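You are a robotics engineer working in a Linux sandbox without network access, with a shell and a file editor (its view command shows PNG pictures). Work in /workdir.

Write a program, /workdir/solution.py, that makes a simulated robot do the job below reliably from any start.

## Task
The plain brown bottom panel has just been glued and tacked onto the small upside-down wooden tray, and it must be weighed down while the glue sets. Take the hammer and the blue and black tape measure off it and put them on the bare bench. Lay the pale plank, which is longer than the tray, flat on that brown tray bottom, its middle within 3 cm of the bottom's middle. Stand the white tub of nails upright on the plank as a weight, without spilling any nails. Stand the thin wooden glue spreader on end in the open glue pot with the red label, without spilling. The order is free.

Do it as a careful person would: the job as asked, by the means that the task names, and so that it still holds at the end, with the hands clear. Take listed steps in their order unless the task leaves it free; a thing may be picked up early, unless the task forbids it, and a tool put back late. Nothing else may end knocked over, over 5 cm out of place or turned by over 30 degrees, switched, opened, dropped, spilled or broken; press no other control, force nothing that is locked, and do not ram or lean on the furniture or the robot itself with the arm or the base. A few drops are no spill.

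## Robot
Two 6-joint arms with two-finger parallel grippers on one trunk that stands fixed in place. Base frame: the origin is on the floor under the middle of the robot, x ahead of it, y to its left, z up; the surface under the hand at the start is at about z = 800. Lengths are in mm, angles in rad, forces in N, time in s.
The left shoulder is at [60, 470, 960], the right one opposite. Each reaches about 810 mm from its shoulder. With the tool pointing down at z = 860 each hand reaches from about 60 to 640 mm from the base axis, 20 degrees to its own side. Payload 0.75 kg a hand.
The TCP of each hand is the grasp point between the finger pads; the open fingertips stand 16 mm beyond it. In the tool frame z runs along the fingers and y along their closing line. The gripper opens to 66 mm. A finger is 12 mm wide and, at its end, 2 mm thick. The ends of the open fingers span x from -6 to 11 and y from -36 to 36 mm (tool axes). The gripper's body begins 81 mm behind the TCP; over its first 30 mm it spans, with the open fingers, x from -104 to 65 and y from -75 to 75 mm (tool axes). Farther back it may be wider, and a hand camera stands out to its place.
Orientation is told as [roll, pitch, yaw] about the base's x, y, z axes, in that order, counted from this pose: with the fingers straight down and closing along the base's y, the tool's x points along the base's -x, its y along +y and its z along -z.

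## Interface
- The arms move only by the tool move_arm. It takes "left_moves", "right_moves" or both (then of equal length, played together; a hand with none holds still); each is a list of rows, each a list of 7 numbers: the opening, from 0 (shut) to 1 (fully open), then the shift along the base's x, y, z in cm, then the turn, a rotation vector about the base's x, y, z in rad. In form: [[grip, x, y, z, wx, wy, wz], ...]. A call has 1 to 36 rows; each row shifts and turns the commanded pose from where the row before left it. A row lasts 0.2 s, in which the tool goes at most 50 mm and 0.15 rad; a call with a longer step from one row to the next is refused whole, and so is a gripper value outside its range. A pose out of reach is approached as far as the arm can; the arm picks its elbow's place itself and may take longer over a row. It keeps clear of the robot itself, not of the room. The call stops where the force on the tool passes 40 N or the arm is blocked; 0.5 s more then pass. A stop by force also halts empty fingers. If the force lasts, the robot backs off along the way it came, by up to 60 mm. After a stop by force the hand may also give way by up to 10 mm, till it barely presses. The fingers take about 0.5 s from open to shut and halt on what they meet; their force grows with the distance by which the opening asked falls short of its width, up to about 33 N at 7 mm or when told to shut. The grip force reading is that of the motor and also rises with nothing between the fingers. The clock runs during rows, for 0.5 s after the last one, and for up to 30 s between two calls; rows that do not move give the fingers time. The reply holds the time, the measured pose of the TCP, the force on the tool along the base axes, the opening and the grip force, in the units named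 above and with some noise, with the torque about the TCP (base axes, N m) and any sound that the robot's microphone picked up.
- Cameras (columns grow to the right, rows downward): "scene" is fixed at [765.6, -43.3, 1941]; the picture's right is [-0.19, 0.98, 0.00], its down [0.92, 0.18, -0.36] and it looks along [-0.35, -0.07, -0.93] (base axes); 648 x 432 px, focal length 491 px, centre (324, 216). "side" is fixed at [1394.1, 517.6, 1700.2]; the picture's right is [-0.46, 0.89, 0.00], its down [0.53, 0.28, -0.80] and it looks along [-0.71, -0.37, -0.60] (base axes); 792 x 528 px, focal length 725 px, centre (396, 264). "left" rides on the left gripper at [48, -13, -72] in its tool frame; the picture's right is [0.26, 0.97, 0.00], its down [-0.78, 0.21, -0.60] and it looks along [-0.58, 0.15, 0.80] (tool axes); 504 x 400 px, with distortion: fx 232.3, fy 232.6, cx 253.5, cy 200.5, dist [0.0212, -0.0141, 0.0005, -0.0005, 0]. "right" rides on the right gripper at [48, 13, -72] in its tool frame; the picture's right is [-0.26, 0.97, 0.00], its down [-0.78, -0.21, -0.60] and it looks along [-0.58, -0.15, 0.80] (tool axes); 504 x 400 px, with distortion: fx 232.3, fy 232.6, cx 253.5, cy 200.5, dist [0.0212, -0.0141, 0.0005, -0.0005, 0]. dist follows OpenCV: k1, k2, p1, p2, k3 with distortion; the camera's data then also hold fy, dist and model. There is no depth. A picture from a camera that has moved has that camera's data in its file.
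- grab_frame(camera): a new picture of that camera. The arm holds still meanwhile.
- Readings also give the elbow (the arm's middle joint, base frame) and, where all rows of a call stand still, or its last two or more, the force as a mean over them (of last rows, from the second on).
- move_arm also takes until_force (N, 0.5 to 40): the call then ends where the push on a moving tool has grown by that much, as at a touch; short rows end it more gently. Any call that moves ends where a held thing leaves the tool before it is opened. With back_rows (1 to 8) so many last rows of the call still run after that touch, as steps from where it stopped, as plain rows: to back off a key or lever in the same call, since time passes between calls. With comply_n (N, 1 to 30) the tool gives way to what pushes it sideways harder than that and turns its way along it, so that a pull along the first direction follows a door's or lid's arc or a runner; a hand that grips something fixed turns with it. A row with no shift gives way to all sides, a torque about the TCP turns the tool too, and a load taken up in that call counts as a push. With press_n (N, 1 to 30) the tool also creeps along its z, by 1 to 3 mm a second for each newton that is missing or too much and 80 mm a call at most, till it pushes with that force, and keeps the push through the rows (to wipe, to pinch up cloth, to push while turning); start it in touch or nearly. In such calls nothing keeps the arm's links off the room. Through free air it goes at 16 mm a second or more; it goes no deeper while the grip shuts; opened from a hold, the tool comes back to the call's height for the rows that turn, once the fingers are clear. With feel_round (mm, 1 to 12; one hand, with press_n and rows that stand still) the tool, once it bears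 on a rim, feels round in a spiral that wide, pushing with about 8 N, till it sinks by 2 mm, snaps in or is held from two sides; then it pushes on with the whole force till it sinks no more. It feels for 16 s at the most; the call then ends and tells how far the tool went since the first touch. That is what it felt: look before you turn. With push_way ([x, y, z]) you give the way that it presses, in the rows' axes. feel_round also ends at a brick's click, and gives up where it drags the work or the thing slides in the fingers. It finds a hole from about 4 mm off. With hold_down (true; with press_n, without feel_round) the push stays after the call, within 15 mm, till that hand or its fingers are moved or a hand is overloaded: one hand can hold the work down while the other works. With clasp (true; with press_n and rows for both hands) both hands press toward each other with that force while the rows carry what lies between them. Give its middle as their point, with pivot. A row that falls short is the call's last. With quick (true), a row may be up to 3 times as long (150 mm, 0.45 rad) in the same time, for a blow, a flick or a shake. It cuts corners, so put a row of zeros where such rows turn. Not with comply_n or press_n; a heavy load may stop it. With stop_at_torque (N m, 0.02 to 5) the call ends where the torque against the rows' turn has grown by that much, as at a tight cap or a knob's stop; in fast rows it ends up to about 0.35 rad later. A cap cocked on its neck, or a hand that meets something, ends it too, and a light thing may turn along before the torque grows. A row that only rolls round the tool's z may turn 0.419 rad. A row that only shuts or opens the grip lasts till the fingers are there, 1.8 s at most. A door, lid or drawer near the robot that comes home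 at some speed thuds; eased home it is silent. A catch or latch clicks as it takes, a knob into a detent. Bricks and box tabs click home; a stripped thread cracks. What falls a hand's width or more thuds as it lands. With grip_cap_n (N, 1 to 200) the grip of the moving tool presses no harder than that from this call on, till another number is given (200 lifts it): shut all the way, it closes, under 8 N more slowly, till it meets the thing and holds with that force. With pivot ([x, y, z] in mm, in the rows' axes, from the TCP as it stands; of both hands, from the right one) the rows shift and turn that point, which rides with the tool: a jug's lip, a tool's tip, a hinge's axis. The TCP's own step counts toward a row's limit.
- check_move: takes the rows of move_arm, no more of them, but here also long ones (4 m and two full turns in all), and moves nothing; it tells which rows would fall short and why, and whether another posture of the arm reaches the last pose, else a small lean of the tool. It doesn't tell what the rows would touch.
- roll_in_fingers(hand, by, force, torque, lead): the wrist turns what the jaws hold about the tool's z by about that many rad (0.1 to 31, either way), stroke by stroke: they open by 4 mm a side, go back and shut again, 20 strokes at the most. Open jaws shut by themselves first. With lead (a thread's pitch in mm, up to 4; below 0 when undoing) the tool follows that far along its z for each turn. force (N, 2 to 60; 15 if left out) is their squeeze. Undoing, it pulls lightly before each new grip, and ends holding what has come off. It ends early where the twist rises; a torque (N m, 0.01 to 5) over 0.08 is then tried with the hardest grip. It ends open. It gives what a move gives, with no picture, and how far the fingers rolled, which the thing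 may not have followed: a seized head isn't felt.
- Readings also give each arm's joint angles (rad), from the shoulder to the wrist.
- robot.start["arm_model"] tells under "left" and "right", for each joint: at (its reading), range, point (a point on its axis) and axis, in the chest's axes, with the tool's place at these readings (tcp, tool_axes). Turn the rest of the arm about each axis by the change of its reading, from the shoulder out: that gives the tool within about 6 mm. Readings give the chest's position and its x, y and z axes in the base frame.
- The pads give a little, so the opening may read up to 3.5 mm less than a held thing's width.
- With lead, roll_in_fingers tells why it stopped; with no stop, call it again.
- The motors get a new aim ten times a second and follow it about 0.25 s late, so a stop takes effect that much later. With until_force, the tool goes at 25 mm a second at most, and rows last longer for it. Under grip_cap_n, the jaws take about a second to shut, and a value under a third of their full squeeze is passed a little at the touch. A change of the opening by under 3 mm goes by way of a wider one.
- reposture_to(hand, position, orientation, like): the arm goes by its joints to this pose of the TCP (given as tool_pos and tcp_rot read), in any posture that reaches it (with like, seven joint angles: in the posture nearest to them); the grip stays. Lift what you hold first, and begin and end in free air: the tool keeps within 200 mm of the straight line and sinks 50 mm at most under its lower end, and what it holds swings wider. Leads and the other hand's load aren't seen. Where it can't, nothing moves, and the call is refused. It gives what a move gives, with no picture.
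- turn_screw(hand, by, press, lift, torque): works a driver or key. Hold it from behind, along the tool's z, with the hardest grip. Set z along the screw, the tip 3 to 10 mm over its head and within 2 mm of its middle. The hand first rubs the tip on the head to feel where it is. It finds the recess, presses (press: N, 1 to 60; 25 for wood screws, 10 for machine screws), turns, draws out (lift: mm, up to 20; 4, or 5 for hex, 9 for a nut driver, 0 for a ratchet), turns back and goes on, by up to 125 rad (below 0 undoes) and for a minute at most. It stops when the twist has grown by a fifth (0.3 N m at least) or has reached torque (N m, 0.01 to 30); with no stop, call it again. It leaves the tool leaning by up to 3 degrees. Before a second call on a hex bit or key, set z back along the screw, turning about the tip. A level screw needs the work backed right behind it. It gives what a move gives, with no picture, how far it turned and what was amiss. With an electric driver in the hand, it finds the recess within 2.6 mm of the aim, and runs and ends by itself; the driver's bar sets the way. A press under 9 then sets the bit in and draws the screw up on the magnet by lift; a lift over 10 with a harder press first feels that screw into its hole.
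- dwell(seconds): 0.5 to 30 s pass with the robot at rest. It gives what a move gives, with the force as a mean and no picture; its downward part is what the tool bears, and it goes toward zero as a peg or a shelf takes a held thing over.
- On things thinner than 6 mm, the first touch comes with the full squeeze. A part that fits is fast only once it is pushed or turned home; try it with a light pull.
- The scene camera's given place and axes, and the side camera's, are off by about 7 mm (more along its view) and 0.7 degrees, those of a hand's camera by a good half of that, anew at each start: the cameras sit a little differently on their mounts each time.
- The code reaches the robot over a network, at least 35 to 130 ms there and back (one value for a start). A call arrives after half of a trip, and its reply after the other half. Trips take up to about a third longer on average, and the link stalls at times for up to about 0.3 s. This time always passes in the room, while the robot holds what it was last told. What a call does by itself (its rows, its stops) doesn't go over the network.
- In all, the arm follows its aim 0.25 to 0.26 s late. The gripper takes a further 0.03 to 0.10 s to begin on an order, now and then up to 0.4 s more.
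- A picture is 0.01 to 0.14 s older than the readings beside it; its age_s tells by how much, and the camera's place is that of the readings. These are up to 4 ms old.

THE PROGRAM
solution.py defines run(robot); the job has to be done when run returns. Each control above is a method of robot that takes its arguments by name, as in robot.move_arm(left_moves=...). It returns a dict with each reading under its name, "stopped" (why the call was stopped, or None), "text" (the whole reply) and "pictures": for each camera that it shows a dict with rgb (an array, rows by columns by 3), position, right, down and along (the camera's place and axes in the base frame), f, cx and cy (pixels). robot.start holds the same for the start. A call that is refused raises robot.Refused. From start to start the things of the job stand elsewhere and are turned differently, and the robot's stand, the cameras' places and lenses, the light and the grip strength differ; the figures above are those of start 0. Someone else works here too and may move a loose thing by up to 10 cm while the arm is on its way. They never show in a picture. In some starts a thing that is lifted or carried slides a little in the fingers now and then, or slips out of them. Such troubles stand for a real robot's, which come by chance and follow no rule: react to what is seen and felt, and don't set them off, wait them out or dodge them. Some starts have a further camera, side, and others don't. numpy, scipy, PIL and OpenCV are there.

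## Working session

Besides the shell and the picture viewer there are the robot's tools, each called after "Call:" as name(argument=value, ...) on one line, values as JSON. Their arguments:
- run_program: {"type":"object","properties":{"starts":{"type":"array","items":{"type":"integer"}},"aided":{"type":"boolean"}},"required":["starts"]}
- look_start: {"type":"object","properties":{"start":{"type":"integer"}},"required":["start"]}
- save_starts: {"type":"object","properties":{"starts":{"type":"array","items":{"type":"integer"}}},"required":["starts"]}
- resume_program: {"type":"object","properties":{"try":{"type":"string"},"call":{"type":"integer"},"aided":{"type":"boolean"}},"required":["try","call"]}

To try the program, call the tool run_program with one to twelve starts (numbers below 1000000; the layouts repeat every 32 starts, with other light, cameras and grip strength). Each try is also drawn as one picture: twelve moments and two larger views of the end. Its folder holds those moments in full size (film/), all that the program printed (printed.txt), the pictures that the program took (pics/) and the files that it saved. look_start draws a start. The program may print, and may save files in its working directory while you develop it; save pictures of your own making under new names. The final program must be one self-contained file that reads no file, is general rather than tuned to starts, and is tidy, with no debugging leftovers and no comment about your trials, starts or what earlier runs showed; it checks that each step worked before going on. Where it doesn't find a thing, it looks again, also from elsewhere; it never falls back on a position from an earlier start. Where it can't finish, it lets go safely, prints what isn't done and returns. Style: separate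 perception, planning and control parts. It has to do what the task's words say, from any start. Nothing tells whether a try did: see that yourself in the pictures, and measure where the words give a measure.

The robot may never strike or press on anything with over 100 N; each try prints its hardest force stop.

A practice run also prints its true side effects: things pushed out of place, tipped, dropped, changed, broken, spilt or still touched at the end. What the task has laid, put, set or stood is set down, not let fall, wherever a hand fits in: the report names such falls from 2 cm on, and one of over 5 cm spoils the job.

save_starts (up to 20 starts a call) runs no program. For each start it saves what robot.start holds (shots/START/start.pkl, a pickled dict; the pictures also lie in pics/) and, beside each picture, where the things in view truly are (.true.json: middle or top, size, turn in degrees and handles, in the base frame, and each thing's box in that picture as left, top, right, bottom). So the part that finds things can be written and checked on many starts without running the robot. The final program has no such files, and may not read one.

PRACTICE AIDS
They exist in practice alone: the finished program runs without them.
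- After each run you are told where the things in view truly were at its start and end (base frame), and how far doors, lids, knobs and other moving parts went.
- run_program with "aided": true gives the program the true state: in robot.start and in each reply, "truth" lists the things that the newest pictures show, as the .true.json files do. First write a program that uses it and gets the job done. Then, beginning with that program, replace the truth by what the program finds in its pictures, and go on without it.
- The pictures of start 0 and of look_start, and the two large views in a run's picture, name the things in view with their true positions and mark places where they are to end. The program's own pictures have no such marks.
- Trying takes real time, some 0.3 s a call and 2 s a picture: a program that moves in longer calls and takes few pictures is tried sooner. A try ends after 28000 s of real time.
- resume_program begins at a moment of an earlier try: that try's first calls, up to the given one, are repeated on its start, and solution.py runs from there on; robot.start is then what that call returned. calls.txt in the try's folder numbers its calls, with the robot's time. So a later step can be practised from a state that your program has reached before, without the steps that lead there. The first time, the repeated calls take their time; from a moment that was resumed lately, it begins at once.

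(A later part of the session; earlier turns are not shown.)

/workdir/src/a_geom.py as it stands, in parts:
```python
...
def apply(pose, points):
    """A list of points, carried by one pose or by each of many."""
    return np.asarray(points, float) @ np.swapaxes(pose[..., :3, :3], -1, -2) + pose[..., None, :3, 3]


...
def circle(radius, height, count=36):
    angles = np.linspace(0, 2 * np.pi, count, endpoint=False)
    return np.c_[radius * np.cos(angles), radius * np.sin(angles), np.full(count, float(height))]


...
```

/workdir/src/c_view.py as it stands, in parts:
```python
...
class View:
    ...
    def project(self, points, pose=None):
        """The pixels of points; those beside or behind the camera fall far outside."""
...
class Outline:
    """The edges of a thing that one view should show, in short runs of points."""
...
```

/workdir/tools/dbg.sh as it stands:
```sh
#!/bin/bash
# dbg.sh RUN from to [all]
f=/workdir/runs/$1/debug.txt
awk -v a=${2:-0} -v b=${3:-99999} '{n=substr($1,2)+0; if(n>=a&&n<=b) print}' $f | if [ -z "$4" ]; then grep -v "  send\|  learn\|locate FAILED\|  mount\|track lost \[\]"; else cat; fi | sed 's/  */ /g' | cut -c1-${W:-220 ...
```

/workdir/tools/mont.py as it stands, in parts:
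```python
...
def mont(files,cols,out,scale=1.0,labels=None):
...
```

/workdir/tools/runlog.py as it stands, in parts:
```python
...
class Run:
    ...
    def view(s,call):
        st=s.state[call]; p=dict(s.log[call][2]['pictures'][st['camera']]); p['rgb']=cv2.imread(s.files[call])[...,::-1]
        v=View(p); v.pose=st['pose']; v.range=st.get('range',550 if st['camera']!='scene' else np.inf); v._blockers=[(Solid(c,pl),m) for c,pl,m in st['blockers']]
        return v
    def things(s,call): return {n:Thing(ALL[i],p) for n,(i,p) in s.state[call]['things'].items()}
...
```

Call:
run_program(starts=[57,58,65,68,71,72,75,76,77,78], aided=true)

```text
start 57: the program ran to its end; ended at 530 s after 287 calls; force stops 0; side effects: none; picture: runs/015_start57/film.png
truly, at the start (base frame, mm): tape measure middle [457.0, -196.0, 885.0], turned 88.0 degrees; concrete bench top [930.0, 60.0, 800.0], turned 90.0 degrees; hammer middle [535.0, -189.0, 863.0], turned 90.0 degrees; plank middle [375.0, -152.0, 810.0], turned 90.0 degrees; tray bottom middle [510.0, -141.0, 849.0], turned 90.0 degrees; nail tub middle [535.0, 97.0, 827.0], turned -174.0 degrees; glue spreader middle [417.0, 150.0, 805.0], turned -97.0 degrees; glue pot top [308.0, 191.0, 804.0], turned -48.0 degrees; glue pot middle [308.0, 191.0, 858.0], turned -48.0 degrees; tray frame middle [510.0, -141.0, 823.0], turned 90.0 degrees
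truly, at the end (base frame, mm): tape measure middle [287.0, -256.0, 833.0], turned 90.0 degrees; concrete bench top [930.0, 60.0, 800.0], turned 90.0 degrees; hammer middle [471.0, -442.0, 811.0], turned 15.0 degrees; plank middle [507.0, -156.0, 862.0], turned 104.0 degrees; tray bottom middle [510.0, -141.0, 849.0], turned 90.0 degrees; nail tub middle [502.0, -145.0, 899.0], turned 124.0 degrees; glue spreader middle [317.0, 205.0, 898.0], turned 57.0 degrees; glue pot top [308.0, 191.0, 804.0], turned -46.0 degrees; timber block middle [350.0, 800.0, 822.0], turned 95.0 degrees; sanding block middle [310.0, -570.0, 815.0], turned 98.0 degrees
t530 cpu 176 calls 288

start 58: the program ran to its end; ended at 540 s after 315 calls; force stops 1, the hardest at 40 N; side effects: none; picture: runs/015_start58/film.png
truly, at the start (base frame, mm): tape measure middle [510.0, -107.0, 885.0], turned 90.0 degrees; concrete bench top [980.0, 60.0, 800.0], turned 90.0 degrees; hammer middle [586.0, -95.0, 863.0], turned 90.0 degrees; plank middle [405.0, -178.0, 810.0], turned 90.0 degrees; tray bottom middle [560.0, -47.0, 849.0], turned 90.0 degrees; nail tub middle [605.0, 185.0, 827.0], turned -104.0 degrees; glue spreader middle [412.0, 475.0, 805.0], turned -137.0 degrees; glue pot top [405.0, 328.0, 804.0], turned -17.0 degrees; glue pot middle [405.0, 328.0, 858.0], turned -17.0 degrees; tray frame middle [560.0, -47.0, 823.0], turned 90.0 degrees
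truly, at the end (base frame, mm): tape measure middle [574.0, -376.0, 833.0], turned 89.0 degrees; hammer middle [499.0, -365.0, 811.0], turned 69.0 degrees; plank middle [550.0, -53.0, 862.0], turned 103.0 degrees; tray bottom middle [560.0, -47.0, 849.0], turned 90.0 degrees; nail tub middle [540.0, -25.0, 899.0], turned -84.0 degrees; glue spreader middle [415.0, 315.0, 897.0], turned -47.0 degrees; glue pot top [405.0, 328.0, 804.0], turned -17.0 degrees; sanding block middle [360.0, -570.0, 815.0], turned 98.0 degrees; short slat middle [350.0, -950.0, 806.0], turned 86.0 degrees
t170 Setback: the right arm stopped in row 2 (right hand): the force on the tool passed its limit at 40 N (the readings are from after the stop); the commanded pose is now the measured one
t540 cpu 192 calls 316

start 65: the program ran to its end; ended at 590 s after 324 calls; force stops 2, the hardest at 40 N; side effects: none; picture: runs/015_start65/film.png
truly, at the start (base frame, mm): tape measure middle [535.0, -100.0, 885.0], turned 90.0 degrees; hammer middle [611.0, -88.0, 863.0], turned 90.0 degrees; plank middle [319.0, -13.0, 810.0], turned 90.0 degrees; tray bottom middle [585.0, -40.0, 849.0], turned 90.0 degrees; nail tub middle [622.0, 215.0, 827.0], turned 73.0 degrees; glue spreader middle [420.0, 425.0, 805.0], turned 144.0 degrees; glue pot top [418.0, 250.0, 804.0], turned 18.0 degrees; glue pot middle [418.0, 250.0, 858.0], turned 18.0 degrees; sanding block middle [310.0, -620.0, 815.0], turned 98.0 degrees; tray frame middle [480.0, -685.0, 823.0], turned 94.0 degrees; long slat middle [445.0, -960.0, 806.0], turned 88.0 degrees; short slat middle [300.0, -1000.0, 806.0], turned 86.0 degrees; dry leaf middle [655.0, -622.0, 803.0], turned 33.0 degrees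; short slat middle [370.0, -1005.0, 806.0], turned 93.0 degrees; long slat middle [520.0, -965.0, 806.0], turned 92.0 degrees; tray frame middle [585.0, -40.0, 823.0], turned 90.0 degrees
truly, at the end (base frame, mm): tape measure middle [560.0, -288.0, 833.0], turned 90.0 degrees; concrete bench top [930.0, 10.0, 800.0], turned 90.0 degrees; hammer middle [453.0, -331.0, 811.0], turned 85.0 degrees; plank middle [590.0, -58.0, 862.0], turned 95.0 degrees; tray bottom middle [585.0, -40.0, 849.0], turned 90.0 degrees; nail tub middle [591.0, -44.0, 899.0], turned 70.0 degrees; glue spreader middle [423.0, 266.0, 898.0], turned 67.0 degrees; glue pot top [418.0, 250.0, 804.0], turned 18.0 degrees; sanding block middle [310.0, -620.0, 815.0], turned 98.0 degrees; short slat middle [300.0, -1000.0, 806.0], turned 86.0 degrees
t174 Setback: the right arm stopped in row 5 (right hand): the force on the tool passed its limit at 40 N (the readings are from after the stop); the commanded pose is now the measured one
t178 Setback: the right arm stopped in row 3 (right hand): the force on the tool passed its limit at 40 N (the readings are from after the stop); the commanded pose is now the measured one
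t589 cpu 190 calls 325

start 68: the program ran to its end; ended at 437 s after 257 calls; force stops 0; side effects: glue pot tipped; spilled 36 ml or g; spilled 36 ml, and the words allow no drop; glue pot was pushed out of place; something was spilt; picture: runs/015_start68/film.png
truly, at the start (base frame, mm): tape measure middle [460.0, -98.0, 885.0], turned 90.0 degrees; concrete bench top [930.0, 60.0, 800.0], turned 90.0 degrees; hammer middle [535.0, -86.0, 863.0], turned 90.0 degrees; plank middle [284.0, 3.0, 810.0], turned 90.0 degrees; tray bottom middle [510.0, -38.0, 849.0], turned 90.0 degrees; nail tub middle [500.0, 229.0, 827.0], turned 114.0 degrees; glue spreader middle [371.0, 393.0, 805.0], turned 178.0 degrees; glue pot top [344.0, 255.0, 804.0], turned 27.0 degrees; glue pot middle [344.0, 255.0, 858.0], turned 27.0 degrees; tray frame middle [510.0, -38.0, 823.0], turned 90.0 degrees; glue pot lid middle [650.0, 450.0, 805.0], turned 90.0 degrees
truly, at the end (base frame, mm): tape measure middle [490.0, -309.0, 833.0], turned 91.0 degrees; concrete bench top [930.0, 60.0, 800.0], turned 90.0 degrees; hammer middle [399.0, -337.0, 811.0], turned 97.0 degrees; plank middle [509.0, -37.0, 862.0], turned 89.0 degrees; tray bottom middle [510.0, -39.0, 849.0], turned 90.0 degrees; nail tub middle [501.0, -42.0, 899.0], turned 155.0 degrees; glue spreader middle [425.0, 388.0, 804.0], turned -94.0 degrees; glue pot top [348.0, 287.0, 833.0], turned -2.0 degrees; sanding block middle [310.0, -570.0, 815.0], turned 98.0 degrees; short slat middle [300.0, -950.0, 806.0], turned 86.0 degrees; short slat middle [370.0, -955.0, 806.0], turned 93.0 degrees
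t360 Setback: not where it was: glue spreader
t437 cpu 144 calls 258

start 71: the program ran to its end; ended at 492 s after 282 calls; force stops 0; side effects: none; picture: runs/015_start71/film.png
truly, at the start (base frame, mm): tape measure middle [460.0, -176.0, 885.0], turned 90.0 degrees; concrete bench top [930.0, 60.0, 800.0], turned 90.0 degrees; hammer middle [535.0, -164.0, 863.0], turned 90.0 degrees; plank middle [292.0, -146.0, 810.0], turned 90.0 degrees; tray bottom middle [510.0, -116.0, 849.0], turned 90.0 degrees; nail tub middle [520.0, 147.0, 827.0], turned -39.0 degrees; glue spreader middle [361.0, 395.0, 805.0], turned 180.0 degrees; glue pot top [357.0, 206.0, 804.0], turned -75.0 degrees; glue pot middle [357.0, 206.0, 858.0], turned -75.0 degrees; tray frame middle [510.0, -116.0, 823.0], turned 90.0 degrees; twig middle [672.0, 185.0, 801.0], turned 29.0 degrees
truly, at the end (base frame, mm): tape measure middle [546.0, -408.0, 833.0], turned 89.0 degrees; concrete bench top [930.0, 60.0, 800.0], turned 90.0 degrees; hammer middle [405.0, -398.0, 811.0], turned 75.0 degrees; plank middle [512.0, -104.0, 862.0], turned 90.0 degrees; tray bottom middle [510.0, -116.0, 849.0], turned 90.0 degrees; nail tub middle [513.0, -122.0, 899.0], turned -90.0 degrees; glue spreader middle [364.0, 191.0, 898.0], turned -66.0 degrees; glue pot top [357.0, 206.0, 804.0], turned -75.0 degrees; timber block middle [350.0, 800.0, 822.0], turned 95.0 degrees; short slat middle [300.0, -950.0, 806.0], turned 86.0 degrees; sanding block middle [310.0, -570.0, 815.0], turned 98.0 degrees; short slat middle [370.0, -955.0, 806.0], turned 93.0 degrees
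t492 cpu 154 calls 283

start 72: the program ran to its end; ended at 559 s after 326 calls; force stops 0; side effects: none; picture: runs/015_start72/film.png
truly, at the start (base frame, mm): tape measure middle [460.0, -157.0, 885.0], turned 90.0 degrees; concrete bench top [930.0, 10.0, 800.0], turned 90.0 degrees; hammer middle [535.0, -145.0, 863.0], turned 90.0 degrees; plank middle [259.0, -214.0, 810.0], turned 90.0 degrees; tray bottom middle [510.0, -97.0, 849.0], turned 90.0 degrees; nail tub middle [542.0, 174.0, 827.0], turned 71.0 degrees; glue spreader middle [390.0, 415.0, 805.0], turned 28.0 degrees; glue pot top [264.0, 205.0, 804.0], turned 153.0 degrees; glue pot middle [264.0, 205.0, 858.0], turned 153.0 degrees; tray frame middle [510.0, -97.0, 823.0], turned 90.0 degrees
truly, at the end (base frame, mm): tape measure middle [363.0, -220.0, 833.0], turned 89.0 degrees; concrete bench top [930.0, 10.0, 800.0], turned 90.0 degrees; hammer middle [414.0, -428.0, 811.0], turned 74.0 degrees; plank middle [512.0, -99.0, 862.0], turned -92.0 degrees; tray bottom middle [509.0, -97.0, 849.0], turned 90.0 degrees; nail tub middle [512.0, -101.0, 899.0], turned 8.0 degrees; glue spreader middle [271.0, 187.0, 905.0], turned -68.0 degrees; glue pot top [264.0, 205.0, 804.0], turned 153.0 degrees; timber block middle [350.0, 750.0, 822.0], turned 95.0 degrees; sanding block middle [310.0, -620.0, 815.0], turned 98.0 degrees; short slat middle [300.0, -1000.0, 806.0], turned 86.0 degrees
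t559 cpu 166 calls 327

start 75: the program ran to its end; ended at 407 s after 230 calls; force stops 0; side effects: none; picture: runs/015_start75/film.png
truly, at the start (base frame, mm): tape measure middle [457.0, -85.0, 885.0], turned -91.0 degrees; concrete bench top [930.0, 60.0, 800.0], turned 90.0 degrees; hammer middle [535.0, -84.0, 863.0], turned 90.0 degrees; plank middle [354.0, -146.0, 810.0], turned 90.0 degrees; tray bottom middle [510.0, -36.0, 849.0], turned 90.0 degrees; nail tub middle [571.0, 208.0, 827.0], turned 164.0 degrees; glue spreader middle [421.0, 441.0, 805.0], turned 33.0 degrees; glue pot top [313.0, 242.0, 804.0], turned -54.0 degrees; tray frame middle [510.0, -36.0, 823.0], turned 90.0 degrees; glue pot middle [313.0, 242.0, 858.0], turned -54.0 degrees; dry leaf middle [618.0, -380.0, 805.0], turned 26.0 degrees
truly, at the end (base frame, mm): tape measure middle [565.0, -318.0, 833.0], turned -116.0 degrees; concrete bench top [930.0, 60.0, 800.0], turned 90.0 degrees; hammer middle [457.0, -357.0, 811.0], turned 81.0 degrees; plank middle [511.0, -47.0, 862.0], turned 90.0 degrees; tray bottom middle [510.0, -36.0, 849.0], turned 90.0 degrees; nail tub middle [512.0, -44.0, 899.0], turned 153.0 degrees; glue spreader middle [296.0, 238.0, 897.0], turned -164.0 degrees; glue pot top [313.0, 242.0, 804.0], turned -54.0 degrees; short slat middle [300.0, -950.0, 806.0], turned 86.0 degrees; sanding block middle [310.0, -570.0, 815.0], turned 98.0 degrees; short slat middle [370.0, -955.0, 806.0], turned 93.0 degrees
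t406 cpu 138 calls 231

start 76: the program ran to its end; ended at 457 s after 262 calls; force stops 0; side effects: none; picture: runs/015_start76/film.png
truly, at the start (base frame, mm): tape measure middle [460.0, -144.0, 885.0], turned 90.0 degrees; concrete bench top [930.0, 60.0, 800.0], turned 90.0 degrees; hammer middle [535.0, -132.0, 863.0], turned 90.0 degrees; plank middle [321.0, -157.0, 810.0], turned 90.0 degrees; tray bottom middle [510.0, -84.0, 849.0], turned 90.0 degrees; nail tub middle [520.0, 237.0, 827.0], turned 178.0 degrees; glue spreader middle [315.0, 382.0, 805.0], turned -53.0 degrees; glue pot top [353.0, 132.0, 804.0], turned 132.0 degrees; tray frame middle [510.0, -84.0, 823.0], turned 90.0 degrees; glue pot middle [353.0, 132.0, 858.0], turned 132.0 degrees; dry leaf middle [618.0, -380.0, 805.0], turned 26.0 degrees
truly, at the end (base frame, mm): tape measure middle [552.0, -355.0, 833.0], turned 90.0 degrees; hammer middle [418.0, -385.0, 811.0], turned 70.0 degrees; plank middle [510.0, -84.0, 862.0], turned 90.0 degrees; tray bottom middle [510.0, -84.0, 849.0], turned 90.0 degrees; nail tub middle [514.0, -86.0, 899.0], turned 124.0 degrees; glue spreader middle [353.0, 116.0, 898.0], turned -90.0 degrees; glue pot top [353.0, 132.0, 804.0], turned 132.0 degrees; timber block middle [350.0, 800.0, 822.0], turned 95.0 degrees; short slat middle [300.0, -950.0, 806.0], turned 86.0 degrees; sanding block middle [310.0, -570.0, 815.0], turned 98.0 degrees; short slat middle [370.0, -955.0, 806.0], turned 93.0 degrees
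t457 cpu 157 calls 263

start 77: the program ran to its end; ended at 562 s after 299 calls; force stops 0; side effects: none; picture: runs/015_start77/film.png
truly, at the start (base frame, mm): tape measure middle [510.0, -222.0, 885.0], turned 90.0 degrees; concrete bench top [980.0, 10.0, 800.0], turned 90.0 degrees; hammer middle [585.0, -210.0, 863.0], turned 90.0 degrees; plank middle [301.0, -237.0, 810.0], turned 90.0 degrees; tray bottom middle [560.0, -162.0, 849.0], turned 90.0 degrees; nail tub middle [588.0, 92.0, 827.0], turned 97.0 degrees; glue spreader middle [491.0, 399.0, 805.0], turned -73.0 degrees; glue pot top [436.0, 164.0, 804.0], turned -44.0 degrees; glue pot middle [436.0, 164.0, 858.0], turned -44.0 degrees; sanding block middle [360.0, -620.0, 815.0], turned 98.0 degrees; tray frame middle [530.0, -685.0, 823.0], turned 94.0 degrees; short slat middle [350.0, -1000.0, 806.0], turned 86.0 degrees; short slat middle [420.0, -1005.0, 806.0], turned 93.0 degrees; long slat middle [495.0, -960.0, 806.0], turned 88.0 degrees; long slat middle [570.0, -965.0, 806.0], turned 92.0 degrees; tray frame middle [560.0, -162.0, 823.0], turned 90.0 degrees
truly, at the end (base frame, mm): tape measure middle [410.0, -202.0, 833.0], turned 90.0 degrees; concrete bench top [980.0, 10.0, 800.0], turned 90.0 degrees; hammer middle [435.0, -419.0, 811.0], turned 83.0 degrees; plank middle [559.0, -161.0, 862.0], turned -83.0 degrees; tray bottom middle [560.0, -162.0, 849.0], turned 90.0 degrees; nail tub middle [560.0, -162.0, 899.0], turned 47.0 degrees; glue spreader middle [451.0, 181.0, 905.0], turned 49.0 degrees; glue pot top [436.0, 164.0, 804.0], turned -44.0 degrees; timber block middle [400.0, 750.0, 822.0], turned 95.0 degrees; sanding block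 middle [360.0, -620.0, 815.0], turned 98.0 degrees
t155 Setback: not where it was: hammer
t260 Setback: not where it was: plank
t562 cpu 197 calls 300

start 78: the program ran to its end; ended at 527 s after 297 calls; force stops 0; side effects: none; picture: runs/015_start78/film.png
truly, at the start (base frame, mm): tape measure middle [460.0, -171.0, 885.0], turned 90.0 degrees; concrete bench top [930.0, 10.0, 800.0], turned 90.0 degrees; hammer middle [535.0, -159.0, 863.0], turned 90.0 degrees; plank middle [358.0, -197.0, 810.0], turned 90.0 degrees; tray bottom middle [510.0, -111.0, 849.0], turned 90.0 degrees; nail tub middle [553.0, 176.0, 827.0], turned 172.0 degrees; glue spreader middle [321.0, 323.0, 805.0], turned 179.0 degrees; glue pot top [312.0, 139.0, 804.0], turned 71.0 degrees; glue pot middle [312.0, 139.0, 858.0], turned 71.0 degrees; tray frame middle [510.0, -111.0, 823.0], turned 90.0 degrees; dry leaf middle [618.0, -430.0, 805.0], turned 26.0 degrees
truly, at the end (base frame, mm): tape measure middle [497.0, -414.0, 833.0], turned 60.0 degrees; hammer middle [419.0, -397.0, 811.0], turned 60.0 degrees; plank middle [511.0, -112.0, 862.0], turned 90.0 degrees; tray bottom middle [510.0, -111.0, 849.0], turned 90.0 degrees; nail tub middle [513.0, -112.0, 899.0], turned 109.0 degrees; glue spreader middle [316.0, 123.0, 898.0], turned -71.0 degrees; glue pot top [312.0, 139.0, 804.0], turned 71.0 degrees; timber block middle [350.0, 750.0, 822.0], turned 95.0 degrees; sanding block middle [310.0, -620.0, 815.0], turned 98.0 degrees
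t233 Setback: the plank slipped out of the fingers
t526 cpu 167 calls 298
```

```bash
cd /workdir && W=250 tools/dbg.sh 015_start68 195 260 all
```

```text
[195 t343] send l 35 [-306.5 778.1 179.9 27.5 18.4 -7.1] -> [ 135.8 777.4 1143.9] F [ 5.6 15.9 9.1] open 25.6
[196 t344] send l 5 [ -6.9 -6.7 -23.4 4.4 1.1 -0. ] -> [ 127. 767.8 1118.9] F [ 3.9 15.4 8.7] open 25.6
[197 t344] track lost [] ['tray [512. -47. 826.] 90', 'plank [512. -44. 862.] 90', 'nail tub [504. -51. 899.] 45', 'tape meas [ 495. -321. 833.] 93', 'hammer [ 404. -349. 812.] -83', 'glue pot [344. 250. 858.] 0', 'glue spre [381. 389. 804.] -2']
[197 t344] PLAN glue spreader pot_goal ('left', 1.7, 'tips', array([-42. , -0. , 3.4]), 'z', array([ 1.7, 0. , -9.8]), 'direct', True)
[198 t355] send l 18 [ 211.5 -362. -166.5 5.8 -8. -75.4] -> [328.9 386.2 958.1] F [12.5 -4.2 2.8] open 65.7
[199 t356] send l 1 [ 1.9 4.7 -4.5 -0.9 0.3 -0.5] -> [330.1 389.5 954. ] F [11.3 -5.2 2.8] open 65.7
[200 t356] learn l [ -3.8 -10. 0.4 -6.7 0.2 5.1] left over [ 0. -0.2 -0. 0. 0. -0. ]
[201 t356] track lost [] ['tray [512. -47. 826.] 90', 'plank [512. -44. 862.] 90', 'nail tub [504. -51. 899.] 45', 'tape meas [ 495. -321. 833.] 93', 'hammer [ 404. -349. 812.] -83', 'glue pot [344. 250. 858.] 0', 'glue spre [381. 389. 804.] -2']
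[202 t359] send l 5 [ -0.5 -0.7 -90.3 -1.1 0.9 -1.5] -> [334.2 390.9 870.3] F [ 2.7 -1.2 7.1] open 65.7
[203 t360] send l 1 [-2.5 0.4 -5.9 0.9 1.4 0. ] -> [331.7 391.7 863.4] F [-1.1 0.8 4.1] open 65.7
[204 t360] learn l [-2.1 -6.5 0.3 -5.4 -0.2 7. ] left over [-0. -0.2 -0.1 0.2 -0. 0. ]
[205 t360] track lost [] ['tray [512. -47. 826.] 90', 'plank [512. -44. 862.] 90', 'nail tub [504. -51. 899.] 45', 'tape meas [ 495. -321. 833.] 93', 'hammer [ 404. -349. 812.] -83', 'glue pot [344. 250. 858.] 0', 'glue spre [429. 442. 804.] -1']
[205 t360] PRINT Setback: not where it was: glue spreader
[206 t363] send l 2 [0. 0. 0. 0. 0. 0.] -> [331. 392. 862.7] F [-1. 1.7 3.8] open 65.7
[207 t366] send l 9 [ 1.2 2.5 60.1 0.7 -0.3 1.1] -> [326.1 393.7 911.2] F [ 0.5 -0.5 -11. ] open 65.7
[208 t367] send l 2 [ 4.7 -2. 11. -1.1 -2.3 -0. ] -> [329.6 392.3 921.6] F [ 1.7 -0.6 -7.3] open 65.7
[209 t371] send l 18 [-206.4 363.8 200.2 -5. 7.6 76.2] -> [ 134.9 767.6 1128.4] F [ -2. -12.2 -12.2] open 65.7
[210 t372] send l 2 [-4.8 2.4 -7.8 -1.3 1.3 -0.2] -> [ 131.7 770.2 1125.2] F [ 0.2 -0.4 5.9] open 65.7
[211 t372] track lost [] ['tray [513. -47. 826.] 90', 'plank [512. -44. 862.] 90', 'nail tub [504. -51. 899.] 45', 'tape meas [ 495. -321. 833.] 93', 'hammer [ 404. -349. 812.] -83', 'glue pot [344. 250. 858.] 0', 'glue spre [419. 443. 804.] -1']
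[211 t372] PLAN glue spreader pot_goal ('left', 1.6, 'tips', array([-42. , 0. , 3.4]), 'z', array([ 1.7, 0. , -9.8]), 'direct', True)
[212 t382] send l 17 [ 242.4 -313.6 -173.2 4.6 -6.9 -74.6] -> [368.1 445.3 944.9] F [15.2 -1.7 2.2] open 65.7
[213 t383] send l 2 [ 1.5 -1.8 8.7 -0.4 -1.9 -0.1] -> [369.4 441.7 952.9] F [14. -1. 1.1] open 65.7
[214 t383] learn l [-0.7 -8. 0.2 -6.6 -1.1 5.2] left over [ 0.1 0.1 -0.3 -0.1 -0. 0. ]
[215 t383] track lost [] ['tray [513. -47. 826.] 90', 'plank [512. -44. 862.] 90', 'nail tub [504. -51. 899.] 45', 'tape meas [ 495. -321. 833.] 93', 'hammer [ 404. -349. 812.] -83', 'glue pot [344. 250. 858.] 0', 'glue spre [419. 443. 804.] -1']
[216 t386] send l 5 [ -0.9 -1.4 -88.6 -0.8 0.1 -1.8] -> [370.9 443.3 872.4] F [ 2.1 -0.9 6.1] open 65.7
[217 t387] send l 1 [-1.4 0.5 -8.2 0.2 1.7 0.1] -> [368.4 443.9 863.6] F [-3.2 -0.2 4.4] open 65.7
[218 t387] learn l [-0.4 -4. 0. -5.5 -1.3 7. ] left over [-0.1 0.2 -0.1 0. -0. -0. ]
[219 t387] track lost [] ['tray [513. -47. 826.] 90', 'plank [512. -44. 862.] 90', 'nail tub [504. -51. 899.] 45', 'tape meas [ 495. -321. 833.] 93', 'hammer [ 404. -349. 812.] -83', 'glue pot [344. 250. 858.] 0', 'glue spre [419. 443. 804.] -1']
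[220 t390] send l 2 [0. 0. 0. 0. 0. 0.] -> [367.7 444.7 862.8] F [-5.2 -0.9 2.5] open 39.7
[221 t391] send l 1 [ 3.2 -1.4 -6.7 -0.2 0. -0. ] -> [367.9 444.7 854.6] F [-10.8 2.5 3.1] open 39.7
[222 t392] send l 1 [ 3. -1.3 1.4 -0.2 -0.8 -0.1] -> [370.4 443.8 855. ] F [-12.8 2.8 2. ] open 39.7
[223 t393] send l 5 [ 3.5 -1.3 -17.7 -0.5 -0.1 -0.4] -> [377.5 442.3 840.9] F [0.2 1.2 6. ] open 39.7
[224 t394] send l 2 [ -1.3 0.7 -15.2 -0.1 0.6 -0.2] -> [378. 441.6 826.9] F [ 2.4 -1.4 7.4] open 39.7
[225 t395] send l 1 [-0.5 1.8 -7. 0.3 0.6 0.3] -> [376.3 443.6 818. ] F [ 0.8 -1.1 6.7] open 39.7
[226 t396] send l 1 [ 1. -0.1 1.6 -0.2 -0. -0.1] -> [376.2 443.9 817.7] F [-2.1 0.4 1.9] open 39.7
[227 t396] locate FAILED
[228 t396] track lost [] ['tray [513. -47. 826.] 90', 'plank [512. -44. 862.] 90', 'nail tub [504. -51. 899.] 45', 'tape meas [ 495. -321. 833.] 93', 'hammer [ 404. -349. 812.] -83', 'glue pot [344. 250. 858.] 0', 'glue spre [419. 443. 804.] -1']
[229 t397] send l 2 [0. 0. 0. 0. 0. 0.] -> [375.2 444.2 817.6] F [-8.3 0.1 2.2] open 13.6
[229 t397] TAKEN glue spreader open 13.6 grip 25.7
[230 t399] send l 5 [ 0.3 1.3 24. 0.4 -0.1 0.4] -> [370.3 447.3 831.9] F [ -1. -1.2 -11.2] open 13.6
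[231 t400] send l 2 [ 5.1 -3.2 9.5 0.1 -1.8 -0.1] -> [375.4 445.7 840.7] F [ -0.4 1.7 -11.4] open 13.6
[232 t400] locate FAILED
[232 t400] HELD glue spre [417. 445. 825.] -1 tilt 0.7 TRUE [427.0, 448.0, 830.0] yaw 178.0 tilt 1 z [823.0, 837.0] open 13.6
[233 t404] send l 14 [ 0.9 5.9 259.7 1.7 -0.5 5. ] -> [ 384.9 443.7 1101.9] F [-2.9 1.2 -9.8] open 13.6
[234 t405] send l 2 [-9.4 2.4 -0.8 0.2 0.5 0.1] -> [ 379.7 443.5 1104.6] F [14. -1.7 7.3] open 13.6
[235 t411] send l 29 [ -52.4 -191.5 -21.8 -71.6 68.9 65. ] -> [ 336.5 263.6 1108.4] F [ 0.9 -0.5 6.5] open 13.6
[236 t412] send l 2 [ 6.8 0.5 -6.9 -1.9 0.1 0.7] -> [ 343.4 264.4 1101.4] F [ 1.4 -0.1 6.5] open 13.6
[237 t413] send l 1 [ -0.1 0.6 -14.6 -0.3 -0.1 -0.3] -> [ 343.9 264.2 1087. ] F [2. 1. 6.2] open 13.6
[238 t413] locate FAILED
[238 t413] HELD glue spre [ 345. 248. 1047.] -108 tilt 90.5 TRUE [345.0, 260.0, 1034.0] yaw -96.0 tilt 89 z [931.0, 1138.0] open 13.6
[239 t413] SLID glue spre [ 344. 244. 1042.] -91 tilt 100.7
[239 t413] track lost [] ['tray [513. -47. 826.] 90', 'plank [512. -44. 862.] 90', 'nail tub [504. -51. 899.] 45', 'tape meas [ 495. -321. 833.] 93', 'hammer [ 404. -349. 812.] -83', 'glue pot [344. 250. 858.] 0', 'glue spre [ 344. 244. 1042.] -91']
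[240 t414] send l 1 [ 0.3 -0. 5. 0.1 -0. 0.1] -> [ 344.2 264.5 1085.9] F [-6.7 -2.1 -1.7] open 13.6
[241 t415] send l 1 [ 0. -0.3 6.1 0. -0.7 -0.3] -> [ 345.1 264.9 1088. ] F [-4.5 -2.6 -8. ] open 13.6
[242 t417] send l 5 [ 2.6 -0.7 3.3 10.9 -2.4 0.1] -> [ 345.3 264.3 1090.5] F [ 0.4 2.8 -8.5] open 13.6
[243 t417] locate FAILED
[243 t417] HELD glue spre [ 345. 252. 1044.] -158 tilt 90.2 TRUE [346.0, 269.0, 1037.0] yaw -90.0 tilt 78 z [935.0, 1140.0] open 13.6
[244 t417] track lost [] ['tray [513. -47. 826.] 90', 'plank [512. -44. 862.] 90', 'nail tub [504. -51. 899.] 45', 'tape meas [ 495. -321. 833.] 93', 'hammer [ 404. -349. 812.] -83', 'glue pot [344. 250. 858.] 0', 'glue spre [ 345. 252. 1044.] -158']
[245 t418] send l 1 [-0.9 -3.2 1.6 0.3 -0.6 0.4] -> [ 345.7 261.1 1091.5] F [ 0.4 2.3 -8.5] open 13.6
[246 t422] send l 15 [ -8.3 -1. -112.3 -2.3 -0. -1.7] -> [343. 259.8 986.2] F [3.5 1.8 7.9] open 13.7
[247 t424] send l 5 [ 0.5 1.4 -19.5 0.1 2.7 -0.3] -> [346.4 261.7 967.5] F [-2.2 1.2 12. ] open 13.6
[248 t424] send l 1 [ 0. 0. -3. 0. 0. 0.] -> [346.5 261.8 967.3] F [-3.7 4.3 16.2] open 13.6
[249 t425] send l 1 [ 0. 0. -3. 0. 0. 0.] -> [347.8 262.6 967.1] F [-4.7 6.2 18.8] open 13.6
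[250 t426] send l 1 [0. 0. 5. 0. 0. 0.] -> [347.6 262.7 966.7] F [-5.1 5.3 12.8] open 13.6
[250 t426] LOWERED [ 3.4 1.6 10.4 -0.8 -0.4 0.8] glue spre [348. 251. 919.] -64
[251 t427] send l 2 [0. 0. 0. 0. 0. 0.] -> [344.2 261.4 961.9] F [-2.9 1.6 4.1] open 40.3
[252 t429] send l 6 [ 1.8 41.9 15.2 0.3 0.6 0.2] -> [341.3 301.7 967.5] F [ -1.7 -2.2 -11.3] open 40.3
[253 t430] send l 2 [ 3.6 1.7 9.2 -0.1 -1.9 -0. ] -> [345. 303.7 976.8] F [ -0.2 -2.6 -10.4] open 40.3
[254 t430] learn l [18.4 4.7 11.4 -3.8 -0.1 7.6] left over [-0.4 0.8 -0.5 -0.1 -0. 0. ]
[254 t430] IN POT glue spre [359. 267. 902.] 154 tilt 112 edges 0.64 0.32 TRUE [425.0, 388.0, 804.0] yaw -94.0 tilt 179 z [798.0, 810.0]
[254 t430] track lost [] ['tray [513. -47. 826.] 90', 'plank [512. -44. 862.] 90', 'nail tub [504. -51. 899.] 45', 'tape meas [ 495. -321. 833.] 93', 'hammer [ 404. -349. 812.] -83', 'glue pot [344. 250. 858.] 0', 'glue spre [359. 267. 902.] 154']
[255 t435] send l 20 [-199.3 461.3 157.1 65.5 -18.4 0.5] -> [ 134.5 773.1 1117.3] F [ 0.5 0.2 -9.7] open 40.3
[256 t437] send l 5 [-4.7 -2.9 2.8 3.1 0.7 2.1] -> [ 129.4 771.5 1125.6] F [ 2.1 12.3 7. ] open 40.3
[257 t437] IN POT glue spre [338. 349. 907.] -52 tilt 99 edges 1.0 0.33 TRUE [425.0, 388.0, 804.0] yaw -94.0 tilt 179 z [798.0, 810.0]
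[257 t437] track lost [] ['tray [512. -47. 826.] 90', 'plank [512. -44. 862.] 90', 'nail tub [504. -51. 899.] 45', 'tape meas [ 495. -321. 833.] 93', 'hammer [ 404. -349. 812.] -83', 'glue pot [354. 328. 858.] 0', 'glue spre [338. 349. 907.] -52']
[257 t437] PRINT cpu 144 calls 258
```

View /workdir/runs/015_start68/film.png

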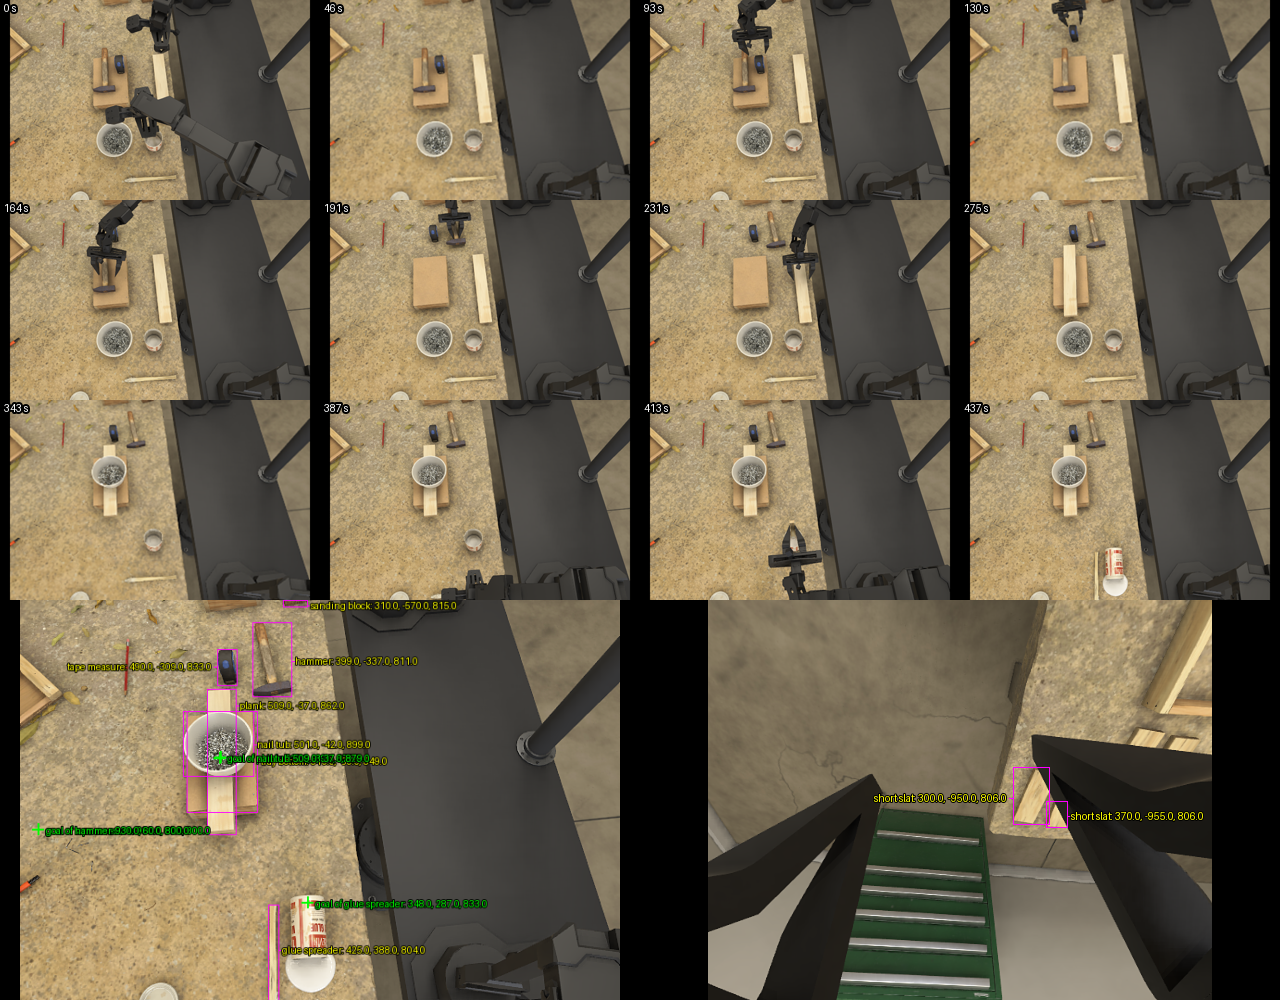

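```bash
cd /workdir/tools && cat > over.py <<'EOF'
"""over.py out cols scale RUN:call ... : logged views with the logged things' outlines"""
from runlog import *
def draw(v,things,col=(0,0,255),k=2,im=None):
    if im is None: im=cv2.resize(np.ascontiguousarray(v.rgb[...,::-1]),None,fx=k,fy=k,interpolation=cv2.INTER_CUBIC)
    for t in things:
        o=Outline(v,t,[b for u in things if u is not t for b in u.bodies if b.high[2]>min(c.low[2] for c in t.bodies)+3])
        for p in v.project(apply(t.pose,o.points.reshape(-1,3))): cv2.circle(im,tuple(((p+.5)*k).astype(int)),1,col,-1)
    return im
if __name__=='__main__':
    ims=[];R={}
    for a in sys.argv[4:]:
        n,c=a.split(':'); r=R.setdefault(n,Run(n)); v=r.view(int(c)); ims.append(draw(v,list(r.things(int(c)).values())))
    mont(ims,int(sys.argv[2]),'/workdir/view/'+sys.argv[1],float(sys.argv[3]),labels=sys.argv[4:])
EOF
python3 over.py a.png 2 0.7 015_start68:227 015_start68:232 015_start68:238 015_start68:243
```

```text
(no output)
```

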